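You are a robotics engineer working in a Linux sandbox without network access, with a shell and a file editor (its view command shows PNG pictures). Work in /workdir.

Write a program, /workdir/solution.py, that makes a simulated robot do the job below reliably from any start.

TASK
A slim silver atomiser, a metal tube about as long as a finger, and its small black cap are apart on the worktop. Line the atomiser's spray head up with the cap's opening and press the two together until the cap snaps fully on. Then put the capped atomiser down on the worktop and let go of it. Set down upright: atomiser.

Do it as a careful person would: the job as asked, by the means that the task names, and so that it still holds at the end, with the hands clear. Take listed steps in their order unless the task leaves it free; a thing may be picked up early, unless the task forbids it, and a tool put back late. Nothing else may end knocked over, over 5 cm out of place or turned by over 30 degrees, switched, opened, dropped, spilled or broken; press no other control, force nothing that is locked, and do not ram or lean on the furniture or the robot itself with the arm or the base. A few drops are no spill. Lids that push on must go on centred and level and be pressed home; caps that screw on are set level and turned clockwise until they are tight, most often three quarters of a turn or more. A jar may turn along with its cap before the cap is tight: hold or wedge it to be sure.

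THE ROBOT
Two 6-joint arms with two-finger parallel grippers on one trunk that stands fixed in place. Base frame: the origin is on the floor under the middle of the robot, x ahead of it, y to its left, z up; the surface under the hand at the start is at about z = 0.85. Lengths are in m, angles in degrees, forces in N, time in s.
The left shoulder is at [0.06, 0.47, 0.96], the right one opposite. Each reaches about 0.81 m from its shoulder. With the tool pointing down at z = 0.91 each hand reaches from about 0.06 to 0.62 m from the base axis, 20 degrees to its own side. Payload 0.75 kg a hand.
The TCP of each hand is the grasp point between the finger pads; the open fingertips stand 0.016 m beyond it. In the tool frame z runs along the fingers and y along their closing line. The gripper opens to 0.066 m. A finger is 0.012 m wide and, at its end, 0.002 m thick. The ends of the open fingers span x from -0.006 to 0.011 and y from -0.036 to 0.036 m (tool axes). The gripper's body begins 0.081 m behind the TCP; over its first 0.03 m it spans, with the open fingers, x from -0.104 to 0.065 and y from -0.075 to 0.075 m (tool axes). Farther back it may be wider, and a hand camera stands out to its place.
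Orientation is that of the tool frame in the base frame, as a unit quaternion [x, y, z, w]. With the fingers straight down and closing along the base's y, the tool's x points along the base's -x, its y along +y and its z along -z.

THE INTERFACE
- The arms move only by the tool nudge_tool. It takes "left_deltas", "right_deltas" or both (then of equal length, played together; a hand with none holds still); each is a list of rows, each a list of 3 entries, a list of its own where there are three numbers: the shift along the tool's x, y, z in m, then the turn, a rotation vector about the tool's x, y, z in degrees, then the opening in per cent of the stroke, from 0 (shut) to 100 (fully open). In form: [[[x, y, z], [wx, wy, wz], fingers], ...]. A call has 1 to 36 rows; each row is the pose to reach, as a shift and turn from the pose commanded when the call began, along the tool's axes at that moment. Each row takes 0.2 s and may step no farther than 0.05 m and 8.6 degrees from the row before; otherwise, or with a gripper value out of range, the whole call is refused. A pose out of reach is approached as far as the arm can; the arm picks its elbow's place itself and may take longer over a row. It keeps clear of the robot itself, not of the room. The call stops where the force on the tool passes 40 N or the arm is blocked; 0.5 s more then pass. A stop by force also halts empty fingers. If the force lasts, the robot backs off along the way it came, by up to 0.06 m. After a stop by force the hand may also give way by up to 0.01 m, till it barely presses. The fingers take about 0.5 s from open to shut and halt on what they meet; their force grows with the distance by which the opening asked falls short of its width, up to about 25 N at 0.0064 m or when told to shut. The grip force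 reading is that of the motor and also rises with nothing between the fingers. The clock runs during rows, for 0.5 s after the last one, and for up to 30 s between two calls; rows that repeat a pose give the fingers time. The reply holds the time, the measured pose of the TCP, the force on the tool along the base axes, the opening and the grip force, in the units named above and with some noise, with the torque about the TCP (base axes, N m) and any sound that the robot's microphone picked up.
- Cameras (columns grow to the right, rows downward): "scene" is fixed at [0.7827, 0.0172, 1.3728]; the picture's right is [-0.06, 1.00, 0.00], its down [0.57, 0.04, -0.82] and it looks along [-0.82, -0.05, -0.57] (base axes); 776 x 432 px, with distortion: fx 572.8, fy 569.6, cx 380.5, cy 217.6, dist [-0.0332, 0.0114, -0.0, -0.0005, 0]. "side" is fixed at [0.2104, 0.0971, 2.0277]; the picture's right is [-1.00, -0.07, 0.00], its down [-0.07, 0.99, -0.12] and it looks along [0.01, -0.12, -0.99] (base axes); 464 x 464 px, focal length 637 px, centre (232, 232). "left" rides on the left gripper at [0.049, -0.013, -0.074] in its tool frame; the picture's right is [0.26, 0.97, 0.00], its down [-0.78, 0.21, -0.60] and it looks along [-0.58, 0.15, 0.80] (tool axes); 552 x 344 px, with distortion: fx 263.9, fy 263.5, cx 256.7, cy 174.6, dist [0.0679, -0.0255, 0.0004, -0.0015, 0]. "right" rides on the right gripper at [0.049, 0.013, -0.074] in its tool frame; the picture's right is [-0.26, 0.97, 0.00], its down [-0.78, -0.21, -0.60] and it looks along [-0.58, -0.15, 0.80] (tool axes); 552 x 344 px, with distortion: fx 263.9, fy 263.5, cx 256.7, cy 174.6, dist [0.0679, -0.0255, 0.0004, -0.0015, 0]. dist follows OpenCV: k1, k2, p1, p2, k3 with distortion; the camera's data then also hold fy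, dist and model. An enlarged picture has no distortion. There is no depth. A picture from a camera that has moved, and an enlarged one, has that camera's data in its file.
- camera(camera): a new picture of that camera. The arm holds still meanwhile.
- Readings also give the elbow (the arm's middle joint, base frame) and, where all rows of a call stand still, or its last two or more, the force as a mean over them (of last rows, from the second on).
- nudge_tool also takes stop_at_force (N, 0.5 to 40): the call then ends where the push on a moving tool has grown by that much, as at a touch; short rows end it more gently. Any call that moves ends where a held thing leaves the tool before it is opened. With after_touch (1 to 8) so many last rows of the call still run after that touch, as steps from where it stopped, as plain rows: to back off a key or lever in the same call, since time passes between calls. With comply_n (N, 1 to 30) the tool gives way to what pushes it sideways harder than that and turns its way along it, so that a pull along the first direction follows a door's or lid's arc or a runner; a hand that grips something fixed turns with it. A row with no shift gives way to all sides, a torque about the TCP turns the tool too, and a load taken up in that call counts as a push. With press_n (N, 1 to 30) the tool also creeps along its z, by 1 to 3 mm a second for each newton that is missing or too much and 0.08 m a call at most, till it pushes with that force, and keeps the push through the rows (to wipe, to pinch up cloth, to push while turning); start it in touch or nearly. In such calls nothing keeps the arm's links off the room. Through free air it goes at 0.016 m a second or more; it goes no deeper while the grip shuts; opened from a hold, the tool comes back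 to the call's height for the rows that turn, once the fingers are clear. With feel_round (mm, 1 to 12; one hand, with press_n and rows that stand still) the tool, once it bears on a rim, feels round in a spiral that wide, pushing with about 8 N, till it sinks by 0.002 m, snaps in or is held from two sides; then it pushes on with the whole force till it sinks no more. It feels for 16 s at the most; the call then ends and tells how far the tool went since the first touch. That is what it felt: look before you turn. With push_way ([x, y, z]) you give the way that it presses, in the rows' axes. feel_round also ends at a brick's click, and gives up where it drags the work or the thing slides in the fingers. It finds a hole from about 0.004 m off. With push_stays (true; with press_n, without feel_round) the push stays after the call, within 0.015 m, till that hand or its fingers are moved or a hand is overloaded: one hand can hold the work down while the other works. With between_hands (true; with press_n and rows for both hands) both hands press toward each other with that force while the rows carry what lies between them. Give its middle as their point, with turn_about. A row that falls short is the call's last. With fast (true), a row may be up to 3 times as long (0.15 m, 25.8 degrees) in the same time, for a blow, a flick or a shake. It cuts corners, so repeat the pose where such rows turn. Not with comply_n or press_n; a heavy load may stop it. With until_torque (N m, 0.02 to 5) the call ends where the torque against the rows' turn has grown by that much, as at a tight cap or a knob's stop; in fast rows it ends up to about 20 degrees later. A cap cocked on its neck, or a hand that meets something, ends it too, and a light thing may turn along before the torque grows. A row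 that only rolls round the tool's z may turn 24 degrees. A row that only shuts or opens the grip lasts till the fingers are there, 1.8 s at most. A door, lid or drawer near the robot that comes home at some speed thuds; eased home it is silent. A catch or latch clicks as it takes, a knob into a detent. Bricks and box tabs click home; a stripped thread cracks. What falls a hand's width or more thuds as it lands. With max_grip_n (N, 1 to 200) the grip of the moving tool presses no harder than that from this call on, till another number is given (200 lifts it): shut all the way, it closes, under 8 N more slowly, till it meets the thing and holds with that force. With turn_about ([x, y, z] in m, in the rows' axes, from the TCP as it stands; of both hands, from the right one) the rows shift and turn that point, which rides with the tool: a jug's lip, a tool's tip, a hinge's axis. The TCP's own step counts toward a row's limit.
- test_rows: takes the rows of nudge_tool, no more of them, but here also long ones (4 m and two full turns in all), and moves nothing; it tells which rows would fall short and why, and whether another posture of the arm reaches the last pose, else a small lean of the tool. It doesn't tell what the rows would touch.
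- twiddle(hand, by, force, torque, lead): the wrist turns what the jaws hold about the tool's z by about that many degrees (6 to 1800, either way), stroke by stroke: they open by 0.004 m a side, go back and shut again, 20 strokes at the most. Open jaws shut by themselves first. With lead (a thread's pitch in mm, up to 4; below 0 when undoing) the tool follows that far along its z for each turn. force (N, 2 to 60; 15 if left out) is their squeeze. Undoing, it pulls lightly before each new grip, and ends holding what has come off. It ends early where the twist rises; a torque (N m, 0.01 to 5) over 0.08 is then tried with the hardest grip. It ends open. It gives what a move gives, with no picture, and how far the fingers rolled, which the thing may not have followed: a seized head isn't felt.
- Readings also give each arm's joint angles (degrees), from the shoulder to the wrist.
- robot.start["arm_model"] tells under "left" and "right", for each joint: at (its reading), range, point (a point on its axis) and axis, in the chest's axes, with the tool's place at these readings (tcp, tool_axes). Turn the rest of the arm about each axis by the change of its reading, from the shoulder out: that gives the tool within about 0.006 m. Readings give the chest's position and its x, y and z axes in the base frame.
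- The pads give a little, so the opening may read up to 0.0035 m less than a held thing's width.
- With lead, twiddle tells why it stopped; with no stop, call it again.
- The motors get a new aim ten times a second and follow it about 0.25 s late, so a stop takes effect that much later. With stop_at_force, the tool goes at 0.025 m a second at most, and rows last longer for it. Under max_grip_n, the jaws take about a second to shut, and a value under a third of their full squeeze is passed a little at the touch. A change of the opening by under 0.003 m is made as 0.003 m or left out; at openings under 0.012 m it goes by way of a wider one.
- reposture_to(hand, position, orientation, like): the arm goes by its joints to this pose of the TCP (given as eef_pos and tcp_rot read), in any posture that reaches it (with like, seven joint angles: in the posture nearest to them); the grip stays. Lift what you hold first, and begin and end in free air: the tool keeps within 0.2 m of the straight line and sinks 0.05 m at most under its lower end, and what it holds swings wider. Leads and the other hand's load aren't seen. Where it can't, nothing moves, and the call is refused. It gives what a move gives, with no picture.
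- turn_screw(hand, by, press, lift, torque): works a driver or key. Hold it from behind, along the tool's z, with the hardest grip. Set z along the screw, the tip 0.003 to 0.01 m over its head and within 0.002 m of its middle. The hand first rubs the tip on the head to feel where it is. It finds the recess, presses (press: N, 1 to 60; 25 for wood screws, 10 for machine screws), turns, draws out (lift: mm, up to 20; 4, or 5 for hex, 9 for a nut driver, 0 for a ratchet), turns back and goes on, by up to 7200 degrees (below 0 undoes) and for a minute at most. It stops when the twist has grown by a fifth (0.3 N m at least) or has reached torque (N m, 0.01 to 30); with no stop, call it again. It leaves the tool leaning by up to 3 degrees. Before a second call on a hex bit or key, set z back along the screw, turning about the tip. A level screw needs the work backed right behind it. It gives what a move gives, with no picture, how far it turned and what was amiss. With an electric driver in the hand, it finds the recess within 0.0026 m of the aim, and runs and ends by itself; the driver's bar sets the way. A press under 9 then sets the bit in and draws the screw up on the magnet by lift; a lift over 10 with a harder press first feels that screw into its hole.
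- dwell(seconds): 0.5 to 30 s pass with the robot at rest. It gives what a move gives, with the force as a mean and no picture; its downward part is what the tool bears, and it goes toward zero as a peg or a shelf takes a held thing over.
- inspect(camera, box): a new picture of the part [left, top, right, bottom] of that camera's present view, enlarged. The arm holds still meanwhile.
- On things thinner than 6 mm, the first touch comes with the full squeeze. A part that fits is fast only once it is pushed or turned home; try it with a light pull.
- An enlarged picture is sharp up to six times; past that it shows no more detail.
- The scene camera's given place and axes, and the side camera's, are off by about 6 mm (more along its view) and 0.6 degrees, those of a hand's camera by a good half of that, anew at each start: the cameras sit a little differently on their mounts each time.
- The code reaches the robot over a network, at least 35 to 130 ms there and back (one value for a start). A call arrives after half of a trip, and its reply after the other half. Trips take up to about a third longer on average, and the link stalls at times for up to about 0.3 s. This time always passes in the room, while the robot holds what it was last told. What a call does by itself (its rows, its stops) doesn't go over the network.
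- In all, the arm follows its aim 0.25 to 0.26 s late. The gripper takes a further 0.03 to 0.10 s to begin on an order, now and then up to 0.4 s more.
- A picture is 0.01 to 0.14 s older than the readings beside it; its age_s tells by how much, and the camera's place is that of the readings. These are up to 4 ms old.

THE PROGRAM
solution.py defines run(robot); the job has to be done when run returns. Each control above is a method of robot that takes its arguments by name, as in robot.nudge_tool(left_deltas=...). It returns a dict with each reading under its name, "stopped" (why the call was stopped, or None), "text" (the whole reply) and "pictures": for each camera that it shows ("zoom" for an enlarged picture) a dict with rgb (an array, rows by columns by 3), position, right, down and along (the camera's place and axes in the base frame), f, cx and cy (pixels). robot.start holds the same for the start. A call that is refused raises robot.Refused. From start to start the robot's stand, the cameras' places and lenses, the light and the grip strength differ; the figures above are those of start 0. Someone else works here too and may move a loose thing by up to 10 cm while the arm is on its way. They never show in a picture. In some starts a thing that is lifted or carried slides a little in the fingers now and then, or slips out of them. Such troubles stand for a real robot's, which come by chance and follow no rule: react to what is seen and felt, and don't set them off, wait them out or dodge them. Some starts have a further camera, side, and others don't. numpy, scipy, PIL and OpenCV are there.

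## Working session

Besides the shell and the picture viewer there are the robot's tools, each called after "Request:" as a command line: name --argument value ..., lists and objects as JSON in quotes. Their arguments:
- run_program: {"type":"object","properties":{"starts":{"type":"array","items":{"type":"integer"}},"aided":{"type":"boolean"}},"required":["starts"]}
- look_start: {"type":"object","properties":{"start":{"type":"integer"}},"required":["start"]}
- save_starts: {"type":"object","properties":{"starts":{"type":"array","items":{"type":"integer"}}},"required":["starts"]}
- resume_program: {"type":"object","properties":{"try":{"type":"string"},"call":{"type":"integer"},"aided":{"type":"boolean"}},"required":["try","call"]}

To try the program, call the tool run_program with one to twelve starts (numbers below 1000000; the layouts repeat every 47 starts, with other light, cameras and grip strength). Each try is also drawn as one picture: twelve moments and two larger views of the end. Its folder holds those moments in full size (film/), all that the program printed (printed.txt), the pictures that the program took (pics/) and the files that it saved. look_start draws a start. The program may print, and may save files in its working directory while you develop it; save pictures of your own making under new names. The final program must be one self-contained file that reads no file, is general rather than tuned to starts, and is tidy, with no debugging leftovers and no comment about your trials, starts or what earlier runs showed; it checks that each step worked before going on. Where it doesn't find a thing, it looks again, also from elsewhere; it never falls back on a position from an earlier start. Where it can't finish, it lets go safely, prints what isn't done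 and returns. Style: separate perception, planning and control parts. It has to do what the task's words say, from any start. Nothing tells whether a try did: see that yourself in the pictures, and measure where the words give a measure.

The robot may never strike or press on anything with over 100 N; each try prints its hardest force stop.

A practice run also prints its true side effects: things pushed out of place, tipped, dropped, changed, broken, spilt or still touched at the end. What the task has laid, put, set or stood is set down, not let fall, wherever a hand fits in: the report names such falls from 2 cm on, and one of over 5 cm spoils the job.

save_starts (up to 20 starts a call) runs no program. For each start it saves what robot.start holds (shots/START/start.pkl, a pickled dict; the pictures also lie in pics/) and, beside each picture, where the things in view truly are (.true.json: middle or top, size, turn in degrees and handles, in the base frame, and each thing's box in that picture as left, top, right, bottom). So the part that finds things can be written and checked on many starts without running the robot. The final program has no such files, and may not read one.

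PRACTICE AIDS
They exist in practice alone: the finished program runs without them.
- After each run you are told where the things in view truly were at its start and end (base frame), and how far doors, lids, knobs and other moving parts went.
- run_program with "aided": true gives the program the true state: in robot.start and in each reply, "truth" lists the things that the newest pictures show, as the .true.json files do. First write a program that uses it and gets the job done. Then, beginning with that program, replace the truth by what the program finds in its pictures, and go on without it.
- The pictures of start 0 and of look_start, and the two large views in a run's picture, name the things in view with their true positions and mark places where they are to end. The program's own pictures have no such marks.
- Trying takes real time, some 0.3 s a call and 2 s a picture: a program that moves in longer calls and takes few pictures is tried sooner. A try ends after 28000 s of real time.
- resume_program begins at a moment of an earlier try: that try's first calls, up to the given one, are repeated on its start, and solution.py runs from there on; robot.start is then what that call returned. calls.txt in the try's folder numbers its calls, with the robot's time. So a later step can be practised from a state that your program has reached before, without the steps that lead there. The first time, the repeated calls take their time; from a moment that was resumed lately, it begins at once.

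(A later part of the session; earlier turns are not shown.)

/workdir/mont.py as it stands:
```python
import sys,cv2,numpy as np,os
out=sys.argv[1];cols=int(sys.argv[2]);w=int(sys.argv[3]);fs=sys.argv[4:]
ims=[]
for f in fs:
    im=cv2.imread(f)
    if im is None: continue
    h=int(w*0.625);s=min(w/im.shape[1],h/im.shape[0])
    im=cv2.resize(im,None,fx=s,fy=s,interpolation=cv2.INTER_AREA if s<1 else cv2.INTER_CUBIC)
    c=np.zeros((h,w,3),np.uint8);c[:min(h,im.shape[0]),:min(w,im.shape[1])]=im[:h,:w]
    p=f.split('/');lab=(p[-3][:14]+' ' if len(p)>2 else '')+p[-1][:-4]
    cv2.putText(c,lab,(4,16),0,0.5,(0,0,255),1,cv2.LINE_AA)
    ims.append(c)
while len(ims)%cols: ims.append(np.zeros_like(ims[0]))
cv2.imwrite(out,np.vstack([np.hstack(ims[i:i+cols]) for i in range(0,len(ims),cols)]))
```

View /workdir/m.png

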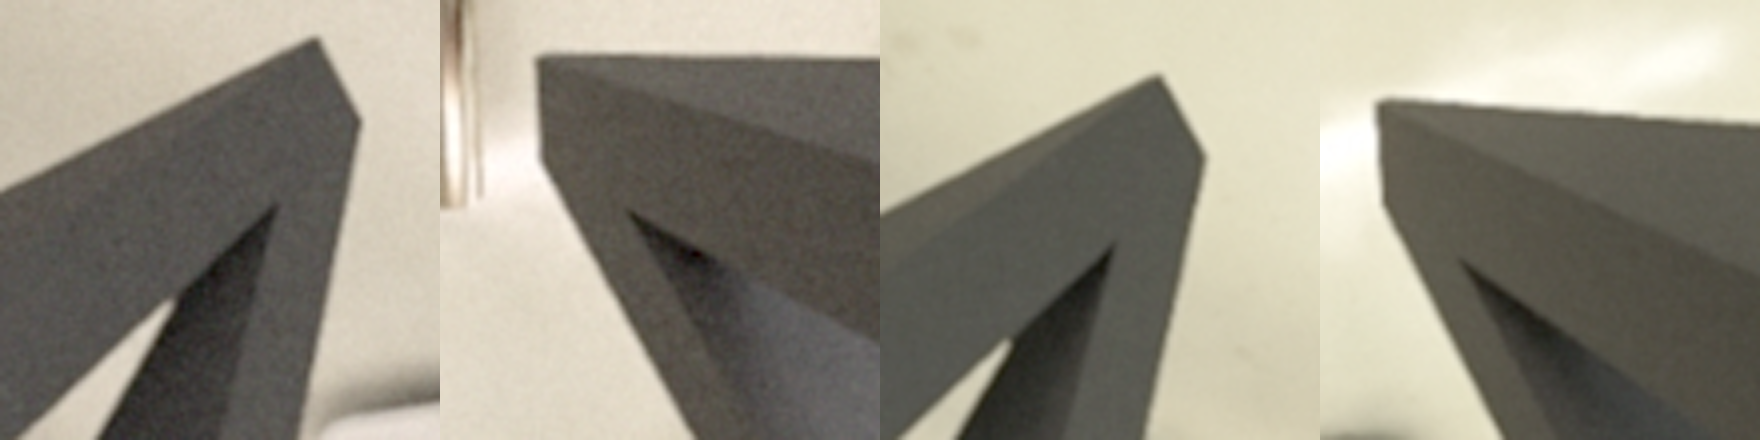

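```bash
cd /workdir; ls; echo; cat src/p0_head.py; echo ------; cat src/p1_fit.py
```

```text
dev.py
e1.py
e2.py
e3.py
e4.py
e5.py
e6.py
kin.py
last.sh
lib0.py
m.png
m0.png
m1.png
m2.png
mont.py
pics
runs
shots
solution.py
src
start0
tab.py

"""Cap a slim atomiser with two hands and stand it upright on the worktop.

One hand takes the tube and holds it upright with its foot on the worktop. The other takes the cap,
centres it over the spray head under both hand cameras and presses it home. The capped tube is then
lifted, put down and let go. All lengths are in metres, all forces in newtons.
"""
from collections import namedtuple

import cv2
import numpy as np
from scipy.spatial.transform import Rotation

MM = 0.001
DEG = np.pi / 180
UP = np.array([0.0, 0.0, 1.0])
TABLE_Z = 0.85

# The parts as stacks of cylinders (radius, from, to) along their axes. The tube's axis runs from its
# foot to its head, the cap's from its opening to its closed end.
RADIUS = 8 * MM
SHOULDER = 65 * MM
TUBE_LENGTH = 86 * MM
CAP_LENGTH = 25 * MM
BORE = 6.2 * MM
Shape = namedtuple("Shape", "name sections black")
TUBE = Shape("atomiser", ((RADIUS, 0, SHOULDER), (5.7 * MM, SHOULDER, 77.5 * MM), (4.8 * MM, 77.5 * MM, TUBE_LENGTH)), False)
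CAP = Shape("cap", ((RADIUS, 0, CAP_LENGTH),), True)
CAPPED = Shape("capped atomiser", ((RADIUS, 0, SHOULDER), (RADIUS, SHOULDER, SHOULDER + CAP_LENGTH)), False)


# ======================================================================================= geometry

def unit(v):
    return np.asarray(v, float) / np.linalg.norm(v, axis=-1, keepdims=True)


def level(v):
    """The horizontal part of a vector."""
    return np.array([v[0], v[1], 0.0])


def azimuth(v):
    return np.arctan2(v[1], v[0])


def heading(angle):
    return np.array([np.cos(angle), np.sin(angle), 0.0])


def angle_between(a, b):
    return np.arctan2(np.linalg.norm(np.cross(a, b)), np.dot(a, b))


def turn(rotvec):
    return cv2.Rodrigues(np.asarray(rotvec, float))[0]


def rotvec(matrix):
    return Rotation.from_matrix(matrix).as_rotvec()


def turn_onto(a, b):
    """The smallest rotation that takes direction a to direction b."""
    normal = np.cross(a, b)
    return turn(normal / (np.linalg.norm(normal) + 1e-12) * angle_between(a, b))


class Frame(namedtuple("Frame", "p R")):
    """A place and the matrix of its axes."""

    def __matmul__(self, other):
        if isinstance(other, Part):
            return other._replace(foot=self.p + self.R @ other.foot, axis=self.R @ other.axis)
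        return Frame(self.p + self.R @ other.p, self.R @ other.R)

    def inverse(self):
        return Frame(-self.R.T @ self.p, self.R.T)

    def shifted(self, by):
        return Frame(self.p + by, self.R)

    def turned(self, rotation, about):
        return Frame(about + rotation @ (self.p - about), rotation @ self.R)


class Part(namedtuple("Part", "shape foot axis score", defaults=(0.0,))):
    """A shape in a pose, and how well a picture bore that out (0 to 1)."""

    @property
    def length(self):
        return self.shape.sections[-1][2]

    @property
    def middle(self):
        return self.at(self.length / 2)

    @property
    def standing(self):
        return abs(self.axis[2]) > 0.7

    def at(self, height):
        return self.foot + height * self.axis
------


# ===================================================================================== perception

class View:
    """A picture with its camera."""

    def __init__(self, picture, frame=None):
        self.rgb = np.ascontiguousarray(picture["rgb"])
        self.frame = frame or self.given_frame(picture)
        self.focal = np.array([picture["f"], picture.get("fy", picture["f"])], float)
        self.centre = np.array([picture["cx"], picture["cy"]], float)
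        self.dist = [float(k) for k in picture.get("dist", [0] * 5)]
        self.size = np.array(self.rgb.shape[1::-1])

    @staticmethod
    def given_frame(picture):
        axes = np.array([picture["right"], picture["down"], picture["along"]], float).T
        return Frame(np.array(picture["position"], float), Rotation.from_matrix(axes).as_matrix())

    def pixels(self, x, y, z):
        """Columns and rows of points given in the camera's frame."""
        z = np.maximum(z, 0.005)
        x, y = x / z, y / z
        if any(self.dist):
            k1, k2, p1, p2 = self.dist[:4]
            r2 = np.minimum(x * x + y * y, 2.0)
            scale = 1 + r2 * (k1 + k2 * r2) + 2 * (p1 * y + p2 * x)
            x, y = x * scale + p2 * r2, y * scale + p1 * r2
        return x * float(self.focal[0]) + float(self.centre[0]), y * float(self.focal[1]) + float(self.centre[1])

    def project(self, points):
        local = (np.asarray(points) - self.frame.p) @ self.frame.R
        return np.stack(self.pixels(local[..., 0], local[..., 1], local[..., 2]), axis=-1)

    def shows(self, points, margin=0):
        uv = self.project(points)
        ahead = (np.asarray(points) - self.frame.p) @ self.frame.R[:, 2] > 0.01
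        return ahead & np.all((uv >= margin) & (uv <= self.size - 1 - margin), axis=-1)

    def scale_at(self, point):
        """Pixels per metre."""
        return self.focal[0] / max((point - self.frame.p) @ self.frame.R[:, 2], 0.02)


class EdgeMap:
    """For each direction, how clearly a sharp edge with that normal runs through each pixel (0 to 1).

    Faint edges count almost as much as strong ones, soft shading does not count. With dark_inside,
    only edges count that get brighter along the normal.
    """

    BINS = 12

    def __init__(self, view, box, dark_inside):
        low = np.clip(np.floor(box[0]), 0, view.size - 16).astype(int)
        high = np.clip(np.ceil(box[1]), low + 16, view.size).astype(int)
        self.low = low
        image = view.rgb[low[1]:high[1], low[0]:high[0]].astype(np.float32)
        grey = image.mean(axis=2)
        colour = np.dstack([grey, 0.5 * (image[..., 0] - image[..., 2])])
        along_normal, against_normal = [], []
        y, x = np.mgrid[-7:8, -7:8].astype(np.float32)
        for angle in np.arange(self.BINS) * np.pi / self.BINS:
            n, t = x * np.cos(angle) + y * np.sin(angle), y * np.cos(angle) - x * np.sin(angle)
            fine, wide = (n * np.exp(-0.5 * (n / s) ** 2 - 0.5 * (t / 2.8) ** 2) for s in (0.9, 2.2))
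            fine, wide = (cv2.filter2D(colour, -1, k / np.sum(k * n), borderType=cv2.BORDER_REPLICATE) for k in (fine, wide))
            slope = np.hypot(fine[..., 0], fine[..., 1])
            sharp = np.maximum(slope - 0.8 * np.hypot(wide[..., 0], wide[..., 1]), 0)
            peak = cv2.dilate(sharp, ((np.abs(n) <= 2.1) & (np.abs(t) <= 0.71)).astype(np.uint8))
            floor = 0.35 + 5 * np.percentile(sharp, 65)
            strength = sharp ** 2 / (peak ** 2 + floor ** 2) * (0.75 + 0.25 * peak / (peak + 4))
            along_normal.append((strength, fine[..., 0] > 0, slope))
        strongest = np.max([slope for _, _, slope in along_normal], axis=0) + 1e-3
        planes = [(s * np.clip(slope / strongest * 2.2 - 0.6, 0, 1), rising) for s, rising, slope in along_normal]
        if dark_inside:
            self.planes = [s * rising for s, rising in planes] + [s * ~rising for s, rising in planes]
        else:
            self.planes = [s for s, _ in planes]
        self.planes = [np.pad(plane.astype(np.float32), 1) for plane in self.planes]
        self.spread(0)

    def spread(self, pixels):
        """Widen the edges, so that a rough pose already feels them."""
        planes = self.planes
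        if pixels:
            disc = cv2.getStructuringElement(cv2.MORPH_ELLIPSE, (2 * int(pixels / 2 + 0.5) + 1,) * 2)
            planes = [cv2.GaussianBlur(cv2.dilate(plane, disc), (0, 0), pixels / 2) for plane in planes]
            planes = [np.pad(plane[1:-1, 1:-1], 1) for plane in planes]
        self.stack = np.vstack(planes)

    def sample(self, u, v, normal):
        height, width = self.planes[0].shape
        index = np.rint(normal * (self.BINS / np.pi)).astype(np.int32) % len(self.planes)
        u = np.clip(u - float(self.low[0] - 1), 0, width - 1)
        v = np.clip(v - float(self.low[1] - 1), 0, height - 1) + index * height
        return cv2.remap(self.stack, u.astype(np.float32), v.astype(np.float32), cv2.INTER_LINEAR)


def search(edges, merit, dimensions, spreads, population=220, rounds=14):
    """Differential evolution from a unit normal prior, on ever sharper edges. Returns the best vector."""
    rng = np.random.default_rng(0)
    pool = rng.normal(size=(population * 8, dimensions))

    def value_of(x):
        return merit(x) - 0.006 * np.sum(x * x, axis=1)

    for spread in spreads:
        edges.spread(spread)
        value = value_of(pool)
        keep = np.argsort(-value)[:population]
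        pool, value = pool[keep], value[keep]
        for _ in range(rounds if spread else 2 * rounds):
            elite = pool[rng.choice(np.argsort(-value)[:population // (4 if spread else 10)], population)]
            step = rng.uniform(0.3, 0.9, (population, 1))
            trial = pool + step * (pool[rng.permutation(population)] - pool[rng.permutation(population)])
            trial += (elite - pool) * rng.uniform(0, 0.5 if spread else 1.0, (population, 1))
            trial_value = value_of(trial)
            better = trial_value > value
            pool[better], value[better] = trial[better], trial_value[better]
    return pool[np.argmax(value)]


def hidden_by(part, points, eye):
    """Which points the part covers, seen from the eye."""
    along = np.r_[np.arange(0.4, 12, 0.6), np.arange(12, 90, 2.5)] * MM
    probes = points[:, None] + unit(eye - points)[:, None] * along[:, None] - part.foot
    height = probes @ part.axis
    radius = np.linalg.norm(probes - height[..., None] * part.axis, axis=-1)
    inside = [(radius < r - 0.15 * MM) & (height > z0 + 0.1 * MM) & (height < z1 - 0.1 * MM) for r, z0, z1 in part.shape.sections]
    return np.any(inside, axis=(0, 2))


class Outline:
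    """Sample points on the visible edges of a part, tied to the side that faces the camera."""

    def __init__(self, view, part, covered=None):
        self.view = view
        eye_height = (view.frame.p - part.foot) @ part.axis
        sections = part.shape.sections
        rows = []
        for i, (r, z0, z1) in enumerate(sections):
            count = int(np.clip((z1 - z0) / (1.1 * MM), 6, 28))
            weight = 0.6 * np.sqrt((z1 - z0) / MM) * 4 / count
            for z in z0 + (np.arange(count) + 0.5) / count * (z1 - z0):
                rows += [(r, z, side, 0, side, weight) for side in (-1, 1)]
            for z, outward, neighbour in ((z0, -1, i - 1), (z1, 1, i + 1)):
                beyond = sections[neighbour][0] if 0 <= neighbour < len(sections) else 0
                if beyond > r or (beyond == r and outward < 0):
                    continue
                face_seen = (eye_height - z) * outward > 0 and beyond < r
                for k in np.linspace(-0.85, 0.85, 11):
                    if face_seen:
                        rows.append((r, z, 2 + k, 1, outward, 0.6))
                    if not (face_seen and part.shape.black):
                        rows.append((r, z, k, 1, outward, 0.3 if face_seen else 0.6))
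        self.rows = np.array(rows, np.float32)
        points = self.points(part)
        keep = view.shows(points, 3) & ~hidden_by(part, points, view.frame.p)
        if covered is not None:
            keep &= ~covered(points)
        self.share = self.rows[keep, 5].sum() / self.rows[:, 5].sum()
        self.rows = self.rows[keep]

    def _local(self, foot, axis):
        """Points, their tangents and outward directions in the camera's frame, each (3, poses, samples)."""
        camera = self.view.frame
        foot, axis = ((foot - camera.p) @ camera.R).astype(np.float32), (axis @ camera.R).astype(np.float32)
        toward = axis * np.sum(foot * axis, axis=1, keepdims=True) - foot
        distance = np.linalg.norm(toward, axis=1, keepdims=True)
        toward /= distance
        across = np.cross(axis, toward)
        foot, axis, toward, across = (v.T[:, :, None] for v in (foot, axis, toward, across))
        r, z, k, on_arc, outward, _ = self.rows.T
        limb = np.arccos(np.minimum(r / distance, 0.95))
        angle = np.where(k > 1, np.float32(np.pi) + (k - 2) * (np.float32(np.pi) - limb), k * limb)
        cos, sin = np.cos(angle), np.sin(angle)
        radial = cos * toward + sin * across
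        tangent = np.where(on_arc > 0, (cos * across - sin * toward) * np.where(k > 1, outward, -outward), axis * outward)
        return foot + z * axis + r * radial, tangent

    def points(self, part):
        local = self._local(part.foot[None], part.axis[None])[0][:, 0].T
        return self.view.frame.p + local @ self.view.frame.R.T

    def support(self, edges, foot, axis):
        """Per pose, the weighted share of the outline that lies on edges."""
        (x, y, z), (tx, ty, tz) = self._local(foot, axis)
        u, v = self.view.pixels(x, y, z)
        normal = np.arctan2(tx * z - x * tz, y * tz - ty * z)
        return edges.sample(u, v, normal) @ self.rows[:, 5] / self.rows[:, 5].sum()


def fit_part(view, guess, shift, lean, covered=None, pivot=None):
    """The pose near the guess whose outline fits the picture best.

    shift holds up to three displacements, lean up to two changes of the axis; each is one standard
    deviation of the guess's error. covered tells which points other things hide. The part leans about
    the height pivot on its axis.
    """
    shift, lean = np.reshape(shift, (-1, 3)), np.reshape(lean, (-1, 3))
    pivot = guess.length / 2 if pivot is None else pivot
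    part = guess
    for narrowing in (1.0, 0.25):
        outline = Outline(view, part, covered)
        if outline.share < 0.15:
            return part._replace(score=0.0)
        start = part

        def poses(x):
            axis = unit(start.axis + narrowing * x[:, len(shift):] @ lean)
            return start.at(pivot) + narrowing * x[:, :len(shift)] @ shift - pivot * axis, axis

        if narrowing == 1.0:
            scale = view.scale_at(guess.at(pivot))
            reach = scale * (np.linalg.norm(shift, axis=1).max() + 0.3 * guess.length * np.linalg.norm(lean))
            pixels = view.project(outline.points(part))
            edges = EdgeMap(view, (pixels.min(axis=0) - 3 * reach - 12, pixels.max(axis=0) + 3 * reach + 12), guess.shape.black)
        widest = np.clip(narrowing * reach / 4, 1.5, 12)
        spreads = [s for s in (widest, widest / 2, widest / 4) if s > 1.2] + [0]
        best = search(edges, lambda x: outline.support(edges, *poses(x)), len(shift) + len(lean), spreads)
        foot, axis = poses(best[None])
        part = Part(guess.shape, foot[0], axis[0], float(outline.support(edges, foot, axis)[0]))
    return part
```

```bash
cd /workdir; cat kin.py; echo -----; cat dev.py; echo ----; cat solution.py; cat last.sh; ls runs 2>/dev/null | head -30
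```

```text
import numpy as np, cv2, pickle, time
from scipy.spatial.transform import Rotation as Rot
np.set_printoptions(precision=4,suppress=True,linewidth=200)
J=[0,1,3,4,5,6]
def rotm(w): return cv2.Rodrigues(np.asarray(w,float))[0]
def rotv(R): return Rot.from_matrix(R).as_rotvec()
def unit(v): return np.asarray(v,float)/np.linalg.norm(v)
class Kin:
    def __init__(s,start,h):
        m=start['arm_model'][h]; c=np.array(start['chest position'])
        s.q0=np.radians(np.array(m['at'])[J]); s.lim=np.radians(np.array(m['range'])[J])
        s.pt=np.array(m['point'])[J]+c; s.ax=np.array([unit(a) for a in np.array(m['axis'])[J]])
        s.p0=np.array(m['tcp'])+c; s.R0=Rot.from_matrix(np.array(m['tool_axes']).T).as_matrix()
    def chain(s,q):
        R=np.eye(3);t=np.zeros(3);P=[];A=[]
        for a,p,d in zip(s.ax,s.pt,q-s.q0):
            P.append(R@p+t);A.append(R@a)
            r=rotm(a*d); t=t+R@(p-r@p); R=R@r
        return R@s.p0+t,R@s.R0,np.array(P),np.array(A)
    def fk(s,q): return s.chain(q)[:2]
    def jac(s,q):
        p,R,P,A=s.chain(q); return np.vstack([np.cross(A,p-P).T,A.T])
    def ik(s,p,R,q,n=40):
        q=q.copy()
        for _ in range(n):
            p1,R1,P,A=s.chain(q); Jm=np.vstack([np.cross(A,p1-P).T,0.2*A.T])
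            e=np.r_[p-p1,0.2*rotv(R@R1.T)]
            if np.linalg.norm(e)<1e-6: break
            d=np.linalg.solve(Jm.T@Jm+(1e-6+0.05*e@e)*np.eye(6),Jm.T@e)
            q=np.clip(q+d,s.lim[:,0],s.lim[:,1])
        return q,np.linalg.norm(e)
def pose(r,h): return np.array(r[h+'_eef_pos']),Rot.from_quat(r[h+'_tcp_rot']).as_matrix()
def joints(r,h): return np.radians(np.array(r[h+'_joint angles'])[J])
def tool(az,pitch,roll=0):
    "fingers lean by pitch from straight down toward azimuth az; roll 0: tool -x up/outward"
    return Rot.from_euler('ZYZ',[az,180-pitch,roll],degrees=True).as_matrix()
class Arm:
    def __init__(s,robot,h):
        s.robot=robot;s.h=h;s.k=Kin(robot.start,h);s.r=robot.start;s.cp,s.cR=pose(s.r,h);s.g=100;s.log=[]
    @property
    def p(s): return pose(s.r,s.h)[0]
    @property
    def R(s): return pose(s.r,s.h)[1]
    @property
    def q(s): return s.k.ik(s.p,s.R,joints(s.r,s.h))[0]
    def send(s,poses,g=None,**kw):
        if g is not None: s.g=g
        for i in range(0,len(poses),36):
            ch=poses[i:i+36]
            rows=[[list(s.cR.T@(p-s.cp)),list(np.degrees(rotv(s.cR.T@R))),s.g] for p,R in ch]
            s.r=s.robot.nudge_tool(**{s.h+'_deltas':rows},**kw)
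            c0=s.cp
            s.cp,s.cR=ch[-1]
            if s.r['stopped']:
                d=s.cp-c0
                s.cp=c0+d*((s.p-c0)@d)/(d@d+1e-12)
            s.log.append(dict(cp=s.cp,cR=s.cR,r={k:v for k,v in s.r.items() if k!='pictures'}))
            if s.r['stopped']: break
        return s.r
    def line(s,p,R,step=0.02,astep=7,hold=0):
        w=rotv(s.cR.T@R)
        n=int(max(1,np.ceil(np.linalg.norm(p-s.cp)/step),np.ceil(np.degrees(np.linalg.norm(w))/astep)))
        return [(s.cp+(p-s.cp)*k/n,s.cR@rotm(w*k/n)) for k in list(range(1,n+1))+[n]*hold]
    def go(s,p,R,g=None,step=0.02,hold=0,**kw): return s.send(s.line(np.array(p,float),R,step,hold=hold),g,**kw)
    def goq(s,q,g=None,hold=0):
        q0=s.k.ik(s.cp,s.cR,s.q)[0]
        n=1
        while True:
            ps=[s.k.fk(q0+(q-q0)*k/n) for k in range(n+1)]
            if all(np.linalg.norm(a[0]-b[0])<0.03 and np.linalg.norm(rotv(a[1].T@b[1]))<np.radians(8) for a,b in zip(ps,ps[1:])): break
            n+=1
        return s.send(ps[1:]+ps[-1:]*hold,g)
def proj(pic,P):
    d=np.atleast_2d(P)-pic['position']
    x=d@pic['right']/(d@pic['along']);y=d@pic['down']/(d@pic['along'])
    k=pic.get('dist',np.zeros(5));r2=x*x+y*y;s=1+k[0]*r2+k[1]*r2**2
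    return np.c_[pic['f']*x*s+pic['cx'],pic.get('fy',pic['f'])*y*s+pic['cy']]
def truth(r): return {t['name']:t for t in r['truth']}
DEAD=np.radians([0.2,0.8,0.45,0.3,0.4,0.2])
def settle(a,p,R,tol=0.001,n=6,verbose=False):
    qt=a.k.ik(p,R,a.q)[0]
    for i in range(n):
        q=a.q;e=np.linalg.norm(a.p-p);er=np.degrees(np.linalg.norm(rotv(a.R.T@R)))
        if verbose: print('  settle',np.round((a.p-p)*1000,1),round(er,2))
        if e<tol and er<0.7: break
        d=qt-q
        qc=qt+DEAD*np.clip(d/np.radians(0.12),-1,1)*0.85
        a.go(*a.k.fk(qc),hold=1)
def zoom(robot,cam,pic,P,half):
    u,v=proj(pic,P)[0];H,W=pic['rgb'].shape[:2]
    hw=half*W/H
    u=np.clip(u,hw,W-hw);v=np.clip(v,half,H-half)
    return robot.inspect(camera=cam,box=[int(u-hw),int(v-half),int(u+hw),int(v+half)])
def show(r,*names):
    T=truth(r)
    print('   truth',[(n,T[n]['centre'],T[n]['yaw'],T[n]['tilt']) for n in names or ('atomiser','atomiser cap') if n in T])
def st(a,tag):
    r=a.r;h=a.h
    print(tag,'t',r['t'],'p',a.p,'cmd-p',np.round((a.cp-a.p)*1000,1),'F',r[h+'_ft_force'],'w',r[h+'_gripper_width'],r[h+'_grip_force'],'q',np.round(np.degrees(a.q)),[l[:150] for l in r['text'].split('\n') if not l.startswith(('left','right','chest','t:'))])
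def pics(robot,cams,P=None):
    for c in cams:
        r=robot.camera(camera=c)
        if c=='scene' and P is not None: zoom(robot,c,r['pictures'][c],P,50)
    show(r);return truth(r)
def extra(r): return [l[:250] for l in r['text'].split('\n') if not l.startswith(('left','right','chest','t:'))]
-----
import json,glob,pickle,time,sys
exec(''.join(open(f).read() for f in sorted(glob.glob('/workdir/src/p*.py'))))
np.set_printoptions(precision=4,suppress=True,linewidth=200)
def loadpic(f):
    d=json.load(open(f[:-4]+'.json'));d['rgb']=cv2.imread(f)[...,::-1].copy();return d
def draw(view,parts,covered=None,S=2,img=None,crop=None):
    im=cv2.resize(view.rgb[...,::-1],None,fx=S,fy=S,interpolation=cv2.INTER_CUBIC) if img is None else img
    allp=[]
    for i,p in enumerate(parts):
        o=Outline(view,p,covered)
        if len(o.rows)==0: continue
        uv=view.project(o.points(p));allp.append(uv)
        for u in uv: cv2.circle(im,tuple(np.round(((u+.5)*S-.5)*16).astype(int).tolist()),20,[(0,0,255),(0,255,0),(255,0,0)][i%3],-1,cv2.LINE_AA,4)
    if crop and allp:
        a=np.vstack(allp)*S;c=(a.min(0)+a.max(0))/2;h=max((a.max(0)-a.min(0)).max()/2*1.15,30)
        M=np.array([[crop/(2*h),0,crop/2-c[0]*crop/(2*h)],[0,crop/(2*h),crop/2-c[1]*crop/(2*h)]])
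        im=cv2.warpAffine(im,M,(crop,crop),flags=cv2.INTER_AREA)
    return im
def label(im,t):
    for i,l in enumerate(t.split('\n')): cv2.putText(im,l,(3,14+15*i),0,0.45,(255,0,255),1,cv2.LINE_AA)
    return im
def sheet(ims,cols,f='/workdir/m.png'):
    H=max(i.shape[0] for i in ims);W=max(i.shape[1] for i in ims)
    ims=[np.pad(i,((0,H-i.shape[0]),(0,W-i.shape[1]),(0,0))) for i in ims]
    while len(ims)%cols: ims.append(np.zeros_like(ims[0]))
    cv2.imwrite(f,np.vstack([np.hstack(ims[i:i+cols]) for i in range(0,len(ims),cols)]))
----
import numpy as np, cv2, pickle, time
from scipy.spatial.transform import Rotation as Rot
np.set_printoptions(precision=4,suppress=True,linewidth=200)
J=[0,1,3,4,5,6]
def rotm(w): return cv2.Rodrigues(np.asarray(w,float))[0]
def rotv(R): return Rot.from_matrix(R).as_rotvec()
def unit(v): return np.asarray(v,float)/np.linalg.norm(v)
class Kin:
    def __init__(s,start,h):
        m=start['arm_model'][h]; c=np.array(start['chest position'])
        s.q0=np.radians(np.array(m['at'])[J]); s.lim=np.radians(np.array(m['range'])[J])
        s.pt=np.array(m['point'])[J]+c; s.ax=np.array([unit(a) for a in np.array(m['axis'])[J]])
        s.p0=np.array(m['tcp'])+c; s.R0=Rot.from_matrix(np.array(m['tool_axes']).T).as_matrix()
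    def chain(s,q):
        R=np.eye(3);t=np.zeros(3);P=[];A=[]
        for a,p,d in zip(s.ax,s.pt,q-s.q0):
            P.append(R@p+t);A.append(R@a)
            r=rotm(a*d); t=t+R@(p-r@p); R=R@r
        return R@s.p0+t,R@s.R0,np.array(P),np.array(A)
    def fk(s,q): return s.chain(q)[:2]
    def jac(s,q):
        p,R,P,A=s.chain(q); return np.vstack([np.cross(A,p-P).T,A.T])
    def ik(s,p,R,q,n=40):
        q=q.copy()
        for _ in range(n):
            p1,R1,P,A=s.chain(q); Jm=np.vstack([np.cross(A,p1-P).T,0.2*A.T])
            e=np.r_[p-p1,0.2*rotv(R@R1.T)]
            if np.linalg.norm(e)<1e-6: break
            d=np.linalg.solve(Jm.T@Jm+(1e-6+0.05*e@e)*np.eye(6),Jm.T@e)
            q=np.clip(q+d,s.lim[:,0],s.lim[:,1])
        return q,np.linalg.norm(e)
def pose(r,h): return np.array(r[h+'_eef_pos']),Rot.from_quat(r[h+'_tcp_rot']).as_matrix()
def joints(r,h): return np.radians(np.array(r[h+'_joint angles'])[J])
def tool(az,pitch,roll=0):
    "fingers lean by pitch from straight down toward azimuth az; roll 0: tool -x up/outward"
    return Rot.from_euler('ZYZ',[az,180-pitch,roll],degrees=True).as_matrix()
class Arm:
    def __init__(s,robot,h):
        s.robot=robot;s.h=h;s.k=Kin(robot.start,h);s.r=robot.start;s.cp,s.cR=pose(s.r,h);s.g=100;s.log=[]
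    @property
    def p(s): return pose(s.r,s.h)[0]
    @property
    def R(s): return pose(s.r,s.h)[1]
    @property
    def q(s): return s.k.ik(s.p,s.R,joints(s.r,s.h))[0]
    def send(s,poses,g=None,**kw):
        if g is not None: s.g=g
        for i in range(0,len(poses),36):
            ch=poses[i:i+36]
            rows=[[list(s.cR.T@(p-s.cp)),list(np.degrees(rotv(s.cR.T@R))),s.g] for p,R in ch]
            s.r=s.robot.nudge_tool(**{s.h+'_deltas':rows},**kw)
            c0=s.cp
            s.cp,s.cR=ch[-1]
            if s.r['stopped']:
                d=s.cp-c0
                s.cp=c0+d*((s.p-c0)@d)/(d@d+1e-12)
            s.log.append(dict(cp=s.cp,cR=s.cR,r={k:v for k,v in s.r.items() if k!='pictures'}))
            if s.r['stopped']: break
        return s.r
    def line(s,p,R,step=0.02,astep=7,hold=0):
        w=rotv(s.cR.T@R)
        n=int(max(1,np.ceil(np.linalg.norm(p-s.cp)/step),np.ceil(np.degrees(np.linalg.norm(w))/astep)))
        return [(s.cp+(p-s.cp)*k/n,s.cR@rotm(w*k/n)) for k in list(range(1,n+1))+[n]*hold]
    def go(s,p,R,g=None,step=0.02,hold=0,**kw): return s.send(s.line(np.array(p,float),R,step,hold=hold),g,**kw)
    def goq(s,q,g=None,hold=0):
        q0=s.k.ik(s.cp,s.cR,s.q)[0]
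        n=1
        while True:
            ps=[s.k.fk(q0+(q-q0)*k/n) for k in range(n+1)]
            if all(np.linalg.norm(a[0]-b[0])<0.03 and np.linalg.norm(rotv(a[1].T@b[1]))<np.radians(8) for a,b in zip(ps,ps[1:])): break
            n+=1
        return s.send(ps[1:]+ps[-1:]*hold,g)
def proj(pic,P):
    d=np.atleast_2d(P)-pic['position']
    x=d@pic['right']/(d@pic['along']);y=d@pic['down']/(d@pic['along'])
    k=pic.get('dist',np.zeros(5));r2=x*x+y*y;s=1+k[0]*r2+k[1]*r2**2
    return np.c_[pic['f']*x*s+pic['cx'],pic.get('fy',pic['f'])*y*s+pic['cy']]
def truth(r): return {t['name']:t for t in r['truth']}
DEAD=np.radians([0.2,0.8,0.45,0.3,0.4,0.2])
def settle(a,p,R,tol=0.001,n=6,verbose=False):
    qt=a.k.ik(p,R,a.q)[0]
    for i in range(n):
        q=a.q;e=np.linalg.norm(a.p-p);er=np.degrees(np.linalg.norm(rotv(a.R.T@R)))
        if verbose: print('  settle',np.round((a.p-p)*1000,1),round(er,2))
        if e<tol and er<0.7: break
        d=qt-q
        qc=qt+DEAD*np.clip(d/np.radians(0.12),-1,1)*0.85
        a.go(*a.k.fk(qc),hold=1)
def zoom(robot,cam,pic,P,half):
    u,v=proj(pic,P)[0];H,W=pic['rgb'].shape[:2]
    hw=half*W/H
    u=np.clip(u,hw,W-hw);v=np.clip(v,half,H-half)
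    return robot.inspect(camera=cam,box=[int(u-hw),int(v-half),int(u+hw),int(v+half)])
def show(r,*names):
    T=truth(r)
    print('   truth',[(n,T[n]['centre'],T[n]['yaw'],T[n]['tilt']) for n in names or ('atomiser','atomiser cap') if n in T])
def st(a,tag):
    r=a.r;h=a.h
    print(tag,'t',r['t'],'p',a.p,'cmd-p',np.round((a.cp-a.p)*1000,1),'F',r[h+'_ft_force'],'w',r[h+'_gripper_width'],r[h+'_grip_force'],'q',np.round(np.degrees(a.q)),[l[:150] for l in r['text'].split('\n') if not l.startswith(('left','right','chest','t:'))])
def pics(robot,cams,P=None):
    for c in cams:
        r=robot.camera(camera=c)
        if c=='scene' and P is not None: zoom(robot,c,r['pictures'][c],P,50)
    show(r);return truth(r)
def extra(r): return [l[:250] for l in r['text'].split('\n') if not l.startswith(('left','right','chest','t:'))]
def run(robot):
    print(robot.start['taken'])
    L=Arm(robot,'left');R=Arm(robot,'right');L.g=0;R.g=0
    robot.inspect(camera='right',box=[210,240,360,344])
    robot.inspect(camera='left',box=[170,30,330,190])
    L.go(L.cp+[0,0,0.005],L.cR,hold=1);st(L,'up')
    L.go(L.cp+[0,0,0.005],L.cR,hold=1);st(L,'up')
    robot.inspect(camera='right',box=[210,240,360,344])
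    robot.inspect(camera='left',box=[170,30,330,190])
    pics(robot,['scene'])
#!/bin/bash
ls -d /workdir/runs/* | tail -${1:-1}
004_start0
005_start0
006_start0
007_start0
008_start0
009_start0
```

```bash
cd /workdir; ls runs/007_start0 runs/007_start0/pics runs/009_start0/pics; cat runs/007_start0/calls.txt | cut -c1-150 | tail -32; cat runs/007_start0/printed.txt | cut -c1-260 | tail -40
```

```text
runs/007_start0:
calls.txt
film
film.png
pics
printed.txt
solution.py

runs/007_start0/pics:
000_left.json
000_left.png
000_right.json
000_right.png
000_scene.json
000_scene.png
000_side.json
000_side.png
005_right.json
005_right.png
021_right.json
021_right.png
023_right.json
023_right.png
026_left.json
026_left.png
035_left.json
035_left.png
037_left.json
037_left.png
040_left.json
040_left.png
049_left.json
049_left.png
057_left.json
057_left.png
065_left.json
065_left.png
066_right.json
066_right.png
067_scene.json
067_scene.png
068_zoom.json
068_zoom.png

runs/009_start0/pics:
067_left.json
067_left.png
068_zoom.json
068_zoom.png
069_zoom.json
069_zoom.png
072_zoom.json
072_zoom.png
073_zoom.json
073_zoom.png
074_scene.json
074_scene.png
27 40.4 s nudge_tool
28 41.3 s nudge_tool
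29 41.4 s camera
30 42.7 s nudge_tool
31 42.8 s camera
32 44.5 s nudge_tool
33 44.6 s camera
34 45.9 s nudge_tool
35 47.0 s nudge_tool
36 48.0 s nudge_tool
37 48.9 s nudge_tool
38 49.9 s nudge_tool
39 50.8 s nudge_tool
40 51.8 s nudge_tool
41 51.8 s camera
42 52.8 s nudge_tool
43 53.8 s nudge_tool
44 54.7 s nudge_tool
45 55.7 s nudge_tool
46 56.6 s nudge_tool
47 57.6 s nudge_tool
48 57.6 s camera
49 58.6 s nudge_tool
50 59.6 s nudge_tool
51 60.5 s nudge_tool
52 61.5 s nudge_tool
53 62.5 s nudge_tool
54 63.4 s nudge_tool
55 63.5 s camera
56 63.5 s camera
57 63.6 s camera
58 63.6 s inspect
   truth [('atomiser', [0.317, -0.1, 0.858], -90.0, 90), ('atomiser cap', [0.35, 0.03, 0.862], -90.0, 0)]
touch t 14.3 p [ 0.3215 -0.096   0.8658] cmd-p [-1.5 -2.9  0.2] F [-2.0, -4.5, -1.6] w 0.0459 0.1 q [ 67.  21. 106. -40.  47. -87.] ["stopped in row 9 (right hand): the force on the tool changed by as much as was asked; the commanded pose now lies on the row's
shut t 15.6 p [ 0.3214 -0.0963  0.8658] cmd-p [-1.4 -2.6  0.2] F [-0.6, -2.9, -1.4] w 0.0145 25.2 q [ 67.  21. 106. -39.  47. -87.] []
lift t 17.0 p [ 0.32   -0.0995  0.9214] cmd-p [ 0.   0.6 14.6] F [-0.3, 0.3, -10.4] w 0.0145 24.7 q [ 67.  16. 102. -34.  56. -96.] []
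upright t 27.1 p [ 0.3375 -0.0389  0.9116] cmd-p [-0.1 -3.1 -0.1] F [0.5, 2.9, 1.4] w 0.0145 24.7 q [ 58.  16. 122.   8. -19.  -7.] []
   truth [('atomiser', [0.344, -0.036, 0.917], 138.0, 2), ('atomiser cap', [0.35, 0.03, 0.862], -90.0, 0)]
touch t 30.5 p [ 0.3402 -0.0356  0.8873] cmd-p [-2.8 -6.4  0. ] F [-1.8, -0.2, -2.1] w 0.0145 25.0 q [ 58.  20. 123.   6. -25.  -4.] ["stopped in row 14 (right hand): the force on the tool changed by as much as was asked; the commanded pose now lies on the row
   truth [('atomiser', [0.347, -0.033, 0.893], 138.0, 4), ('atomiser cap', [0.35, 0.03, 0.862], -90.0, 0)]
   truth [('atomiser', [0.347, -0.033, 0.893], 138.0, 4), ('atomiser cap', [0.35, 0.03, 0.862], -90.0, 0)]
at cap t 41.3 p [0.3473 0.0338 0.8698] cmd-p [0.2 0.3 6.4] F [-1.1, -0.4, -0.7] w 0.0459 0.0 q [ 57.  22. 109.  -7.  10.   9.] []
   truth [('atomiser', [0.347, -0.033, 0.893], 138.0, 3), ('atomiser cap', [0.35, 0.03, 0.862], -90.0, 0)]
shut t 42.7 p [0.3468 0.0338 0.8696] cmd-p [0.7 0.3 6.6] F [1.2, -1.8, 0.6] w 0.0145 24.5 q [ 57.  22. 109.  -6.  10.   8.] []
   truth [('atomiser', [0.347, -0.033, 0.893], 138.0, 3), ('atomiser cap', [0.347, 0.028, 0.864], -87.0, 3)]
lift t 44.5 p [0.3468 0.0359 0.9628] cmd-p [ 0.7 -1.8 23.4] F [-2.3, 1.5, -9.7] w 0.0145 24.8 q [ 57.  13. 101.  -3.  29.   4.] []
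   truth [('atomiser', [0.347, -0.033, 0.893], 138.0, 3), ('atomiser cap', [0.348, 0.031, 0.957], -87.0, 4)]
above t 51.8 p [ 0.3459 -0.0284  0.9546] cmd-p [-1.   1.4 10.1] F [3.2, -5.6, -1.5] w 0.0145 24.8 q [62. 22. 89. -8. 30. 12.] []
   truth [('atomiser', [0.346, -0.033, 0.893], 138.0, 4), ('atomiser cap', [0.347, -0.033, 0.949], -87.0, 3)]
above t 57.6 p [ 0.3452 -0.0284  0.9545] cmd-p [-1.   0.5 10.5] F [4.6, -7.6, 1.6] w 0.0145 24.9 q [62. 22. 89. -9. 30. 12.] []
   truth [('atomiser', [0.346, -0.033, 0.893], 138.0, 4), ('atomiser cap', [0.346, -0.033, 0.949], -87.0, 4)]
above t 63.4 p [ 0.3453 -0.0281  0.9547] cmd-p [-0.8 -0.5 11.4] F [-4.6, 8.6, -3.3] w 0.0145 24.8 q [62. 22. 89. -9. 30. 13.] []
   truth [('atomiser', [0.346, -0.033, 0.893], 138.0, 4), ('atomiser cap', [0.346, -0.033, 0.949], -87.0, 3)]
   truth [('atomiser', [0.346, -0.033, 0.893], 138.0, 4), ('atomiser cap', [0.346, -0.033, 0.949], -87.0, 3)]
```

```bash
cd /workdir; cat e5.py; echo; cat e6.py; cat shots/0/pics/000_scene.true.json | head -60; cat lib0.py | head -30
```

```text
from dev import *
ims=[]
for f,box in [('006_start0/pics/012_right',([200,20],[320,310])),('006_start0/pics/028_right',([180,20],[310,310])),('006_start0/pics/006_right',([200,10],[320,240])),('004_start0/pics/010_zoom',([180,10],[330,320]))]:
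    v=View(loadpic('runs/'+f+'.png'));e=EdgeMap(v,box,False)
    m=np.max(e.planes,axis=0)[1:-1,1:-1]
    im=v.rgb[box[0][1]:box[1][1],box[0][0]:box[1][0],::-1]
    ims.append(cv2.resize(np.hstack([im,np.dstack([m*255]*3).astype(np.uint8)]),None,fx=2,fy=2,interpolation=cv2.INTER_CUBIC))
cv2.imwrite('m.png',np.hstack([np.pad(i,((0,620-i.shape[0]),(0,0),(0,0))) for i in ims]))

from dev import *
ims=[]
for s,c in ((4,'right'),(8,'right')):
    im=cv2.imread(f'shots/{s}/pics/000_{c}.png')
    im=(255*(im/255.)**0.6).astype(np.uint8)
    for x0,y0 in ((90,120),(320,70)):
        ims.append(cv2.resize(im[y0:y0+110,x0:x0+110],None,fx=4,fy=4,interpolation=cv2.INTER_CUBIC))
sheet(ims,4)
{"time_s": 0.0, "things": [{"name": "atomiser", "centre": [0.317, -0.1, 0.858], "size": [0.016, 0.016, 0.086], "yaw": -90.0, "tilt": 90, "foot_top_z": [0.85, 0.866], "box": [290, 313, 312, 373]}, {"name": "worktop", "top": [0.58, -0.22, 0.85], "size": [1.28, 0.66], "yaw": -90.0}, {"name": "atomiser cap", "centre": [0.35, 0.03, 0.862], "size": [0.016, 0.016, 0.025], "yaw": -90.0, "tilt": 0, "foot_top_z": [0.85, 0.875], "box": [405, 352, 419, 378]}, {"name": "cereal bowl", "centre": [0.56, 0.17, 0.884], "size": [0.15, 0.148, 0.068], "yaw": -90.0, "tilt": 0, "foot_top_z": [0.85, 0.918]}, {"name": "kitchen scale tare button", "centre": [0.504, -0.305, 0.869], "handles": [[0.504, -0.305, 0.871]], "moves": "slides", "axis": [0.0, 0.0, -1.0], "now": -0.0, "shut_open": [0.0, 0.002]}, {"name": "slice of bread", "centre": [0.579, -0.03, 0.863], "corners": [[0.634, -0.07, 0.86], [0.617, 0.026, 0.863], [0.518, 0.001, 0.867], [0.539, -0.086, 0.859]], "top_z": 0.869}, {"name": "side plate", "centre": [0.58, -0.03, 0.86], "size": [0.2, 0.197, 0.02], "yaw": -90.0, "tilt": 0, "foot_top_z": [0.85, 0.87]}, {"name":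 "sponge", "centre": [0.53, 0.33, 0.866], "corners": [[0.579, 0.352, 0.853], [0.491, 0.367, 0.853], [0.481, 0.308, 0.867], [0.569, 0.293, 0.879]], "top_z": 0.882}, {"name": "kitchen scale", "centre": [0.59, -0.25, 0.859], "size": [0.17, 0.22, 0.018], "yaw": -90.0, "tilt": 0, "foot_top_z": [0.85, 0.868]}]}import numpy as np, cv2, pickle, time
from scipy.spatial.transform import Rotation as Rot
np.set_printoptions(precision=4,suppress=True,linewidth=200)
def pose(r,h): return np.array(r[h+'_eef_pos']),Rot.from_quat(r[h+'_tcp_rot'])
def rows_to(p0,R0,p1,R1,g,step=0.03,astep=7,hold=0):
    d=R0.inv().apply(p1-p0); w=np.degrees((R0.inv()*R1).as_rotvec())
    n=int(max(1,np.ceil(np.linalg.norm(d)/step),np.ceil(np.linalg.norm(w)/astep)))
    return [[list(d*k/n),list(w*k/n),g] for k in list(range(1,n+1))+[n]*hold]
DOWN=Rot.from_quat([0,1,0,0])
def proj(pic,P):
    d=np.atleast_2d(P)-pic['position']
    x=d@pic['right']/(d@pic['along']);y=d@pic['down']/(d@pic['along'])
    k=pic.get('dist',np.zeros(5));r2=x*x+y*y;s=1+k[0]*r2+k[1]*r2**2
    return np.c_[pic['f']*x*s+pic['cx'],pic.get('fy',pic['f'])*y*s+pic['cy']]
```

```bash
cd /workdir; sed -n '/^def run/,$p' runs/007_start0/solution.py; python3 mont.py m.png 2 700 runs/009_start0/pics/068_zoom.png runs/009_start0/pics/069_zoom.png runs/007_start0/pics/065_left.png runs/007_start0/pics/066_right.png runs/007_start0/pics/067_scene.png runs/007_start0/pics/068_zoom.png
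```

```text
def run(robot):
    L=Arm(robot,'left');R=Arm(robot,'right')
    T=truth(robot.start);A=np.array(T['atomiser']['centre']);C=np.array(T['atomiser cap']['centre'])
    L.go([0.33,0.25,1.03],tool(-40,20))
    Rg=tool(0,30,180)
    q=R.q.copy();q[5]-=np.pi
    q,e=R.k.ik(A+[0.01,0,0.12],Rg,q)
    R.goq(q)
    R.go(A+[0.008,0,0]-Rg[:,2]*0.045,Rg,hold=2)
    A=np.array(pics(robot,['right'])['atomiser']['centre'])
    G=A+[0.008,0,0]-Rg[:,2]*0.012
    R.go(G+[0,0,0.012],Rg,g=70);settle(R,G+[0,0,0.012],Rg)
    R.go(G+[0,0,-0.025],Rg,step=0.003,stop_at_force=8);st(R,'touch')
    R.send([(R.cp,R.cR)]*3,g=0);st(R,'shut')
    R.go(R.cp+[0,0,0.07],R.cR);st(R,'lift')
    Rs=tool(55,60,0);S=np.array([A[0]+0.02,-0.04,0.91])
    q,e=R.k.ik(S,Rs,np.radians([35,15,100,0,20,0]))
    R.goq(q);settle(R,S,Rs);st(R,'upright')
    pics(robot,['right'])
    R.go(R.cp+[0,0,-0.05],R.cR,step=0.003,stop_at_force=8);st(R,'touch')
    T=pics(robot,['right'])
    C=np.array(T['atomiser cap']['centre'])
    Rc=tool(-55,40,0);G=C+[0,0,0.004]-Rc[:,2]*0.007
    L.go(G-Rc[:,2]*0.06,Rc,hold=1);pics(robot,['left'])
    L.go(G,Rc,g=70,step=0.01);settle(L,G,Rc);st(L,'at cap');pics(robot,['left'])
    L.send([(L.cp,L.cR)]*3,g=0);st(L,'shut');pics(robot,['left'])
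    L.go(L.cp+[0,0,0.11],Rc);st(L,'lift')
    T=pics(robot,['left'])
    for i in range(3):
        A=np.array(T['atomiser']['centre']);C=np.array(T['atomiser cap']['centre'])
        P=L.p+A+[0,0,0.043+0.0125+0.006]-C
        if i==0: L.go(P+[0,0,0.01],Rc)
        settle(L,P,Rc);st(L,'above')
        T=pics(robot,['left'])
    pics(robot,['right','scene'],A+[0,0,0.03])
```

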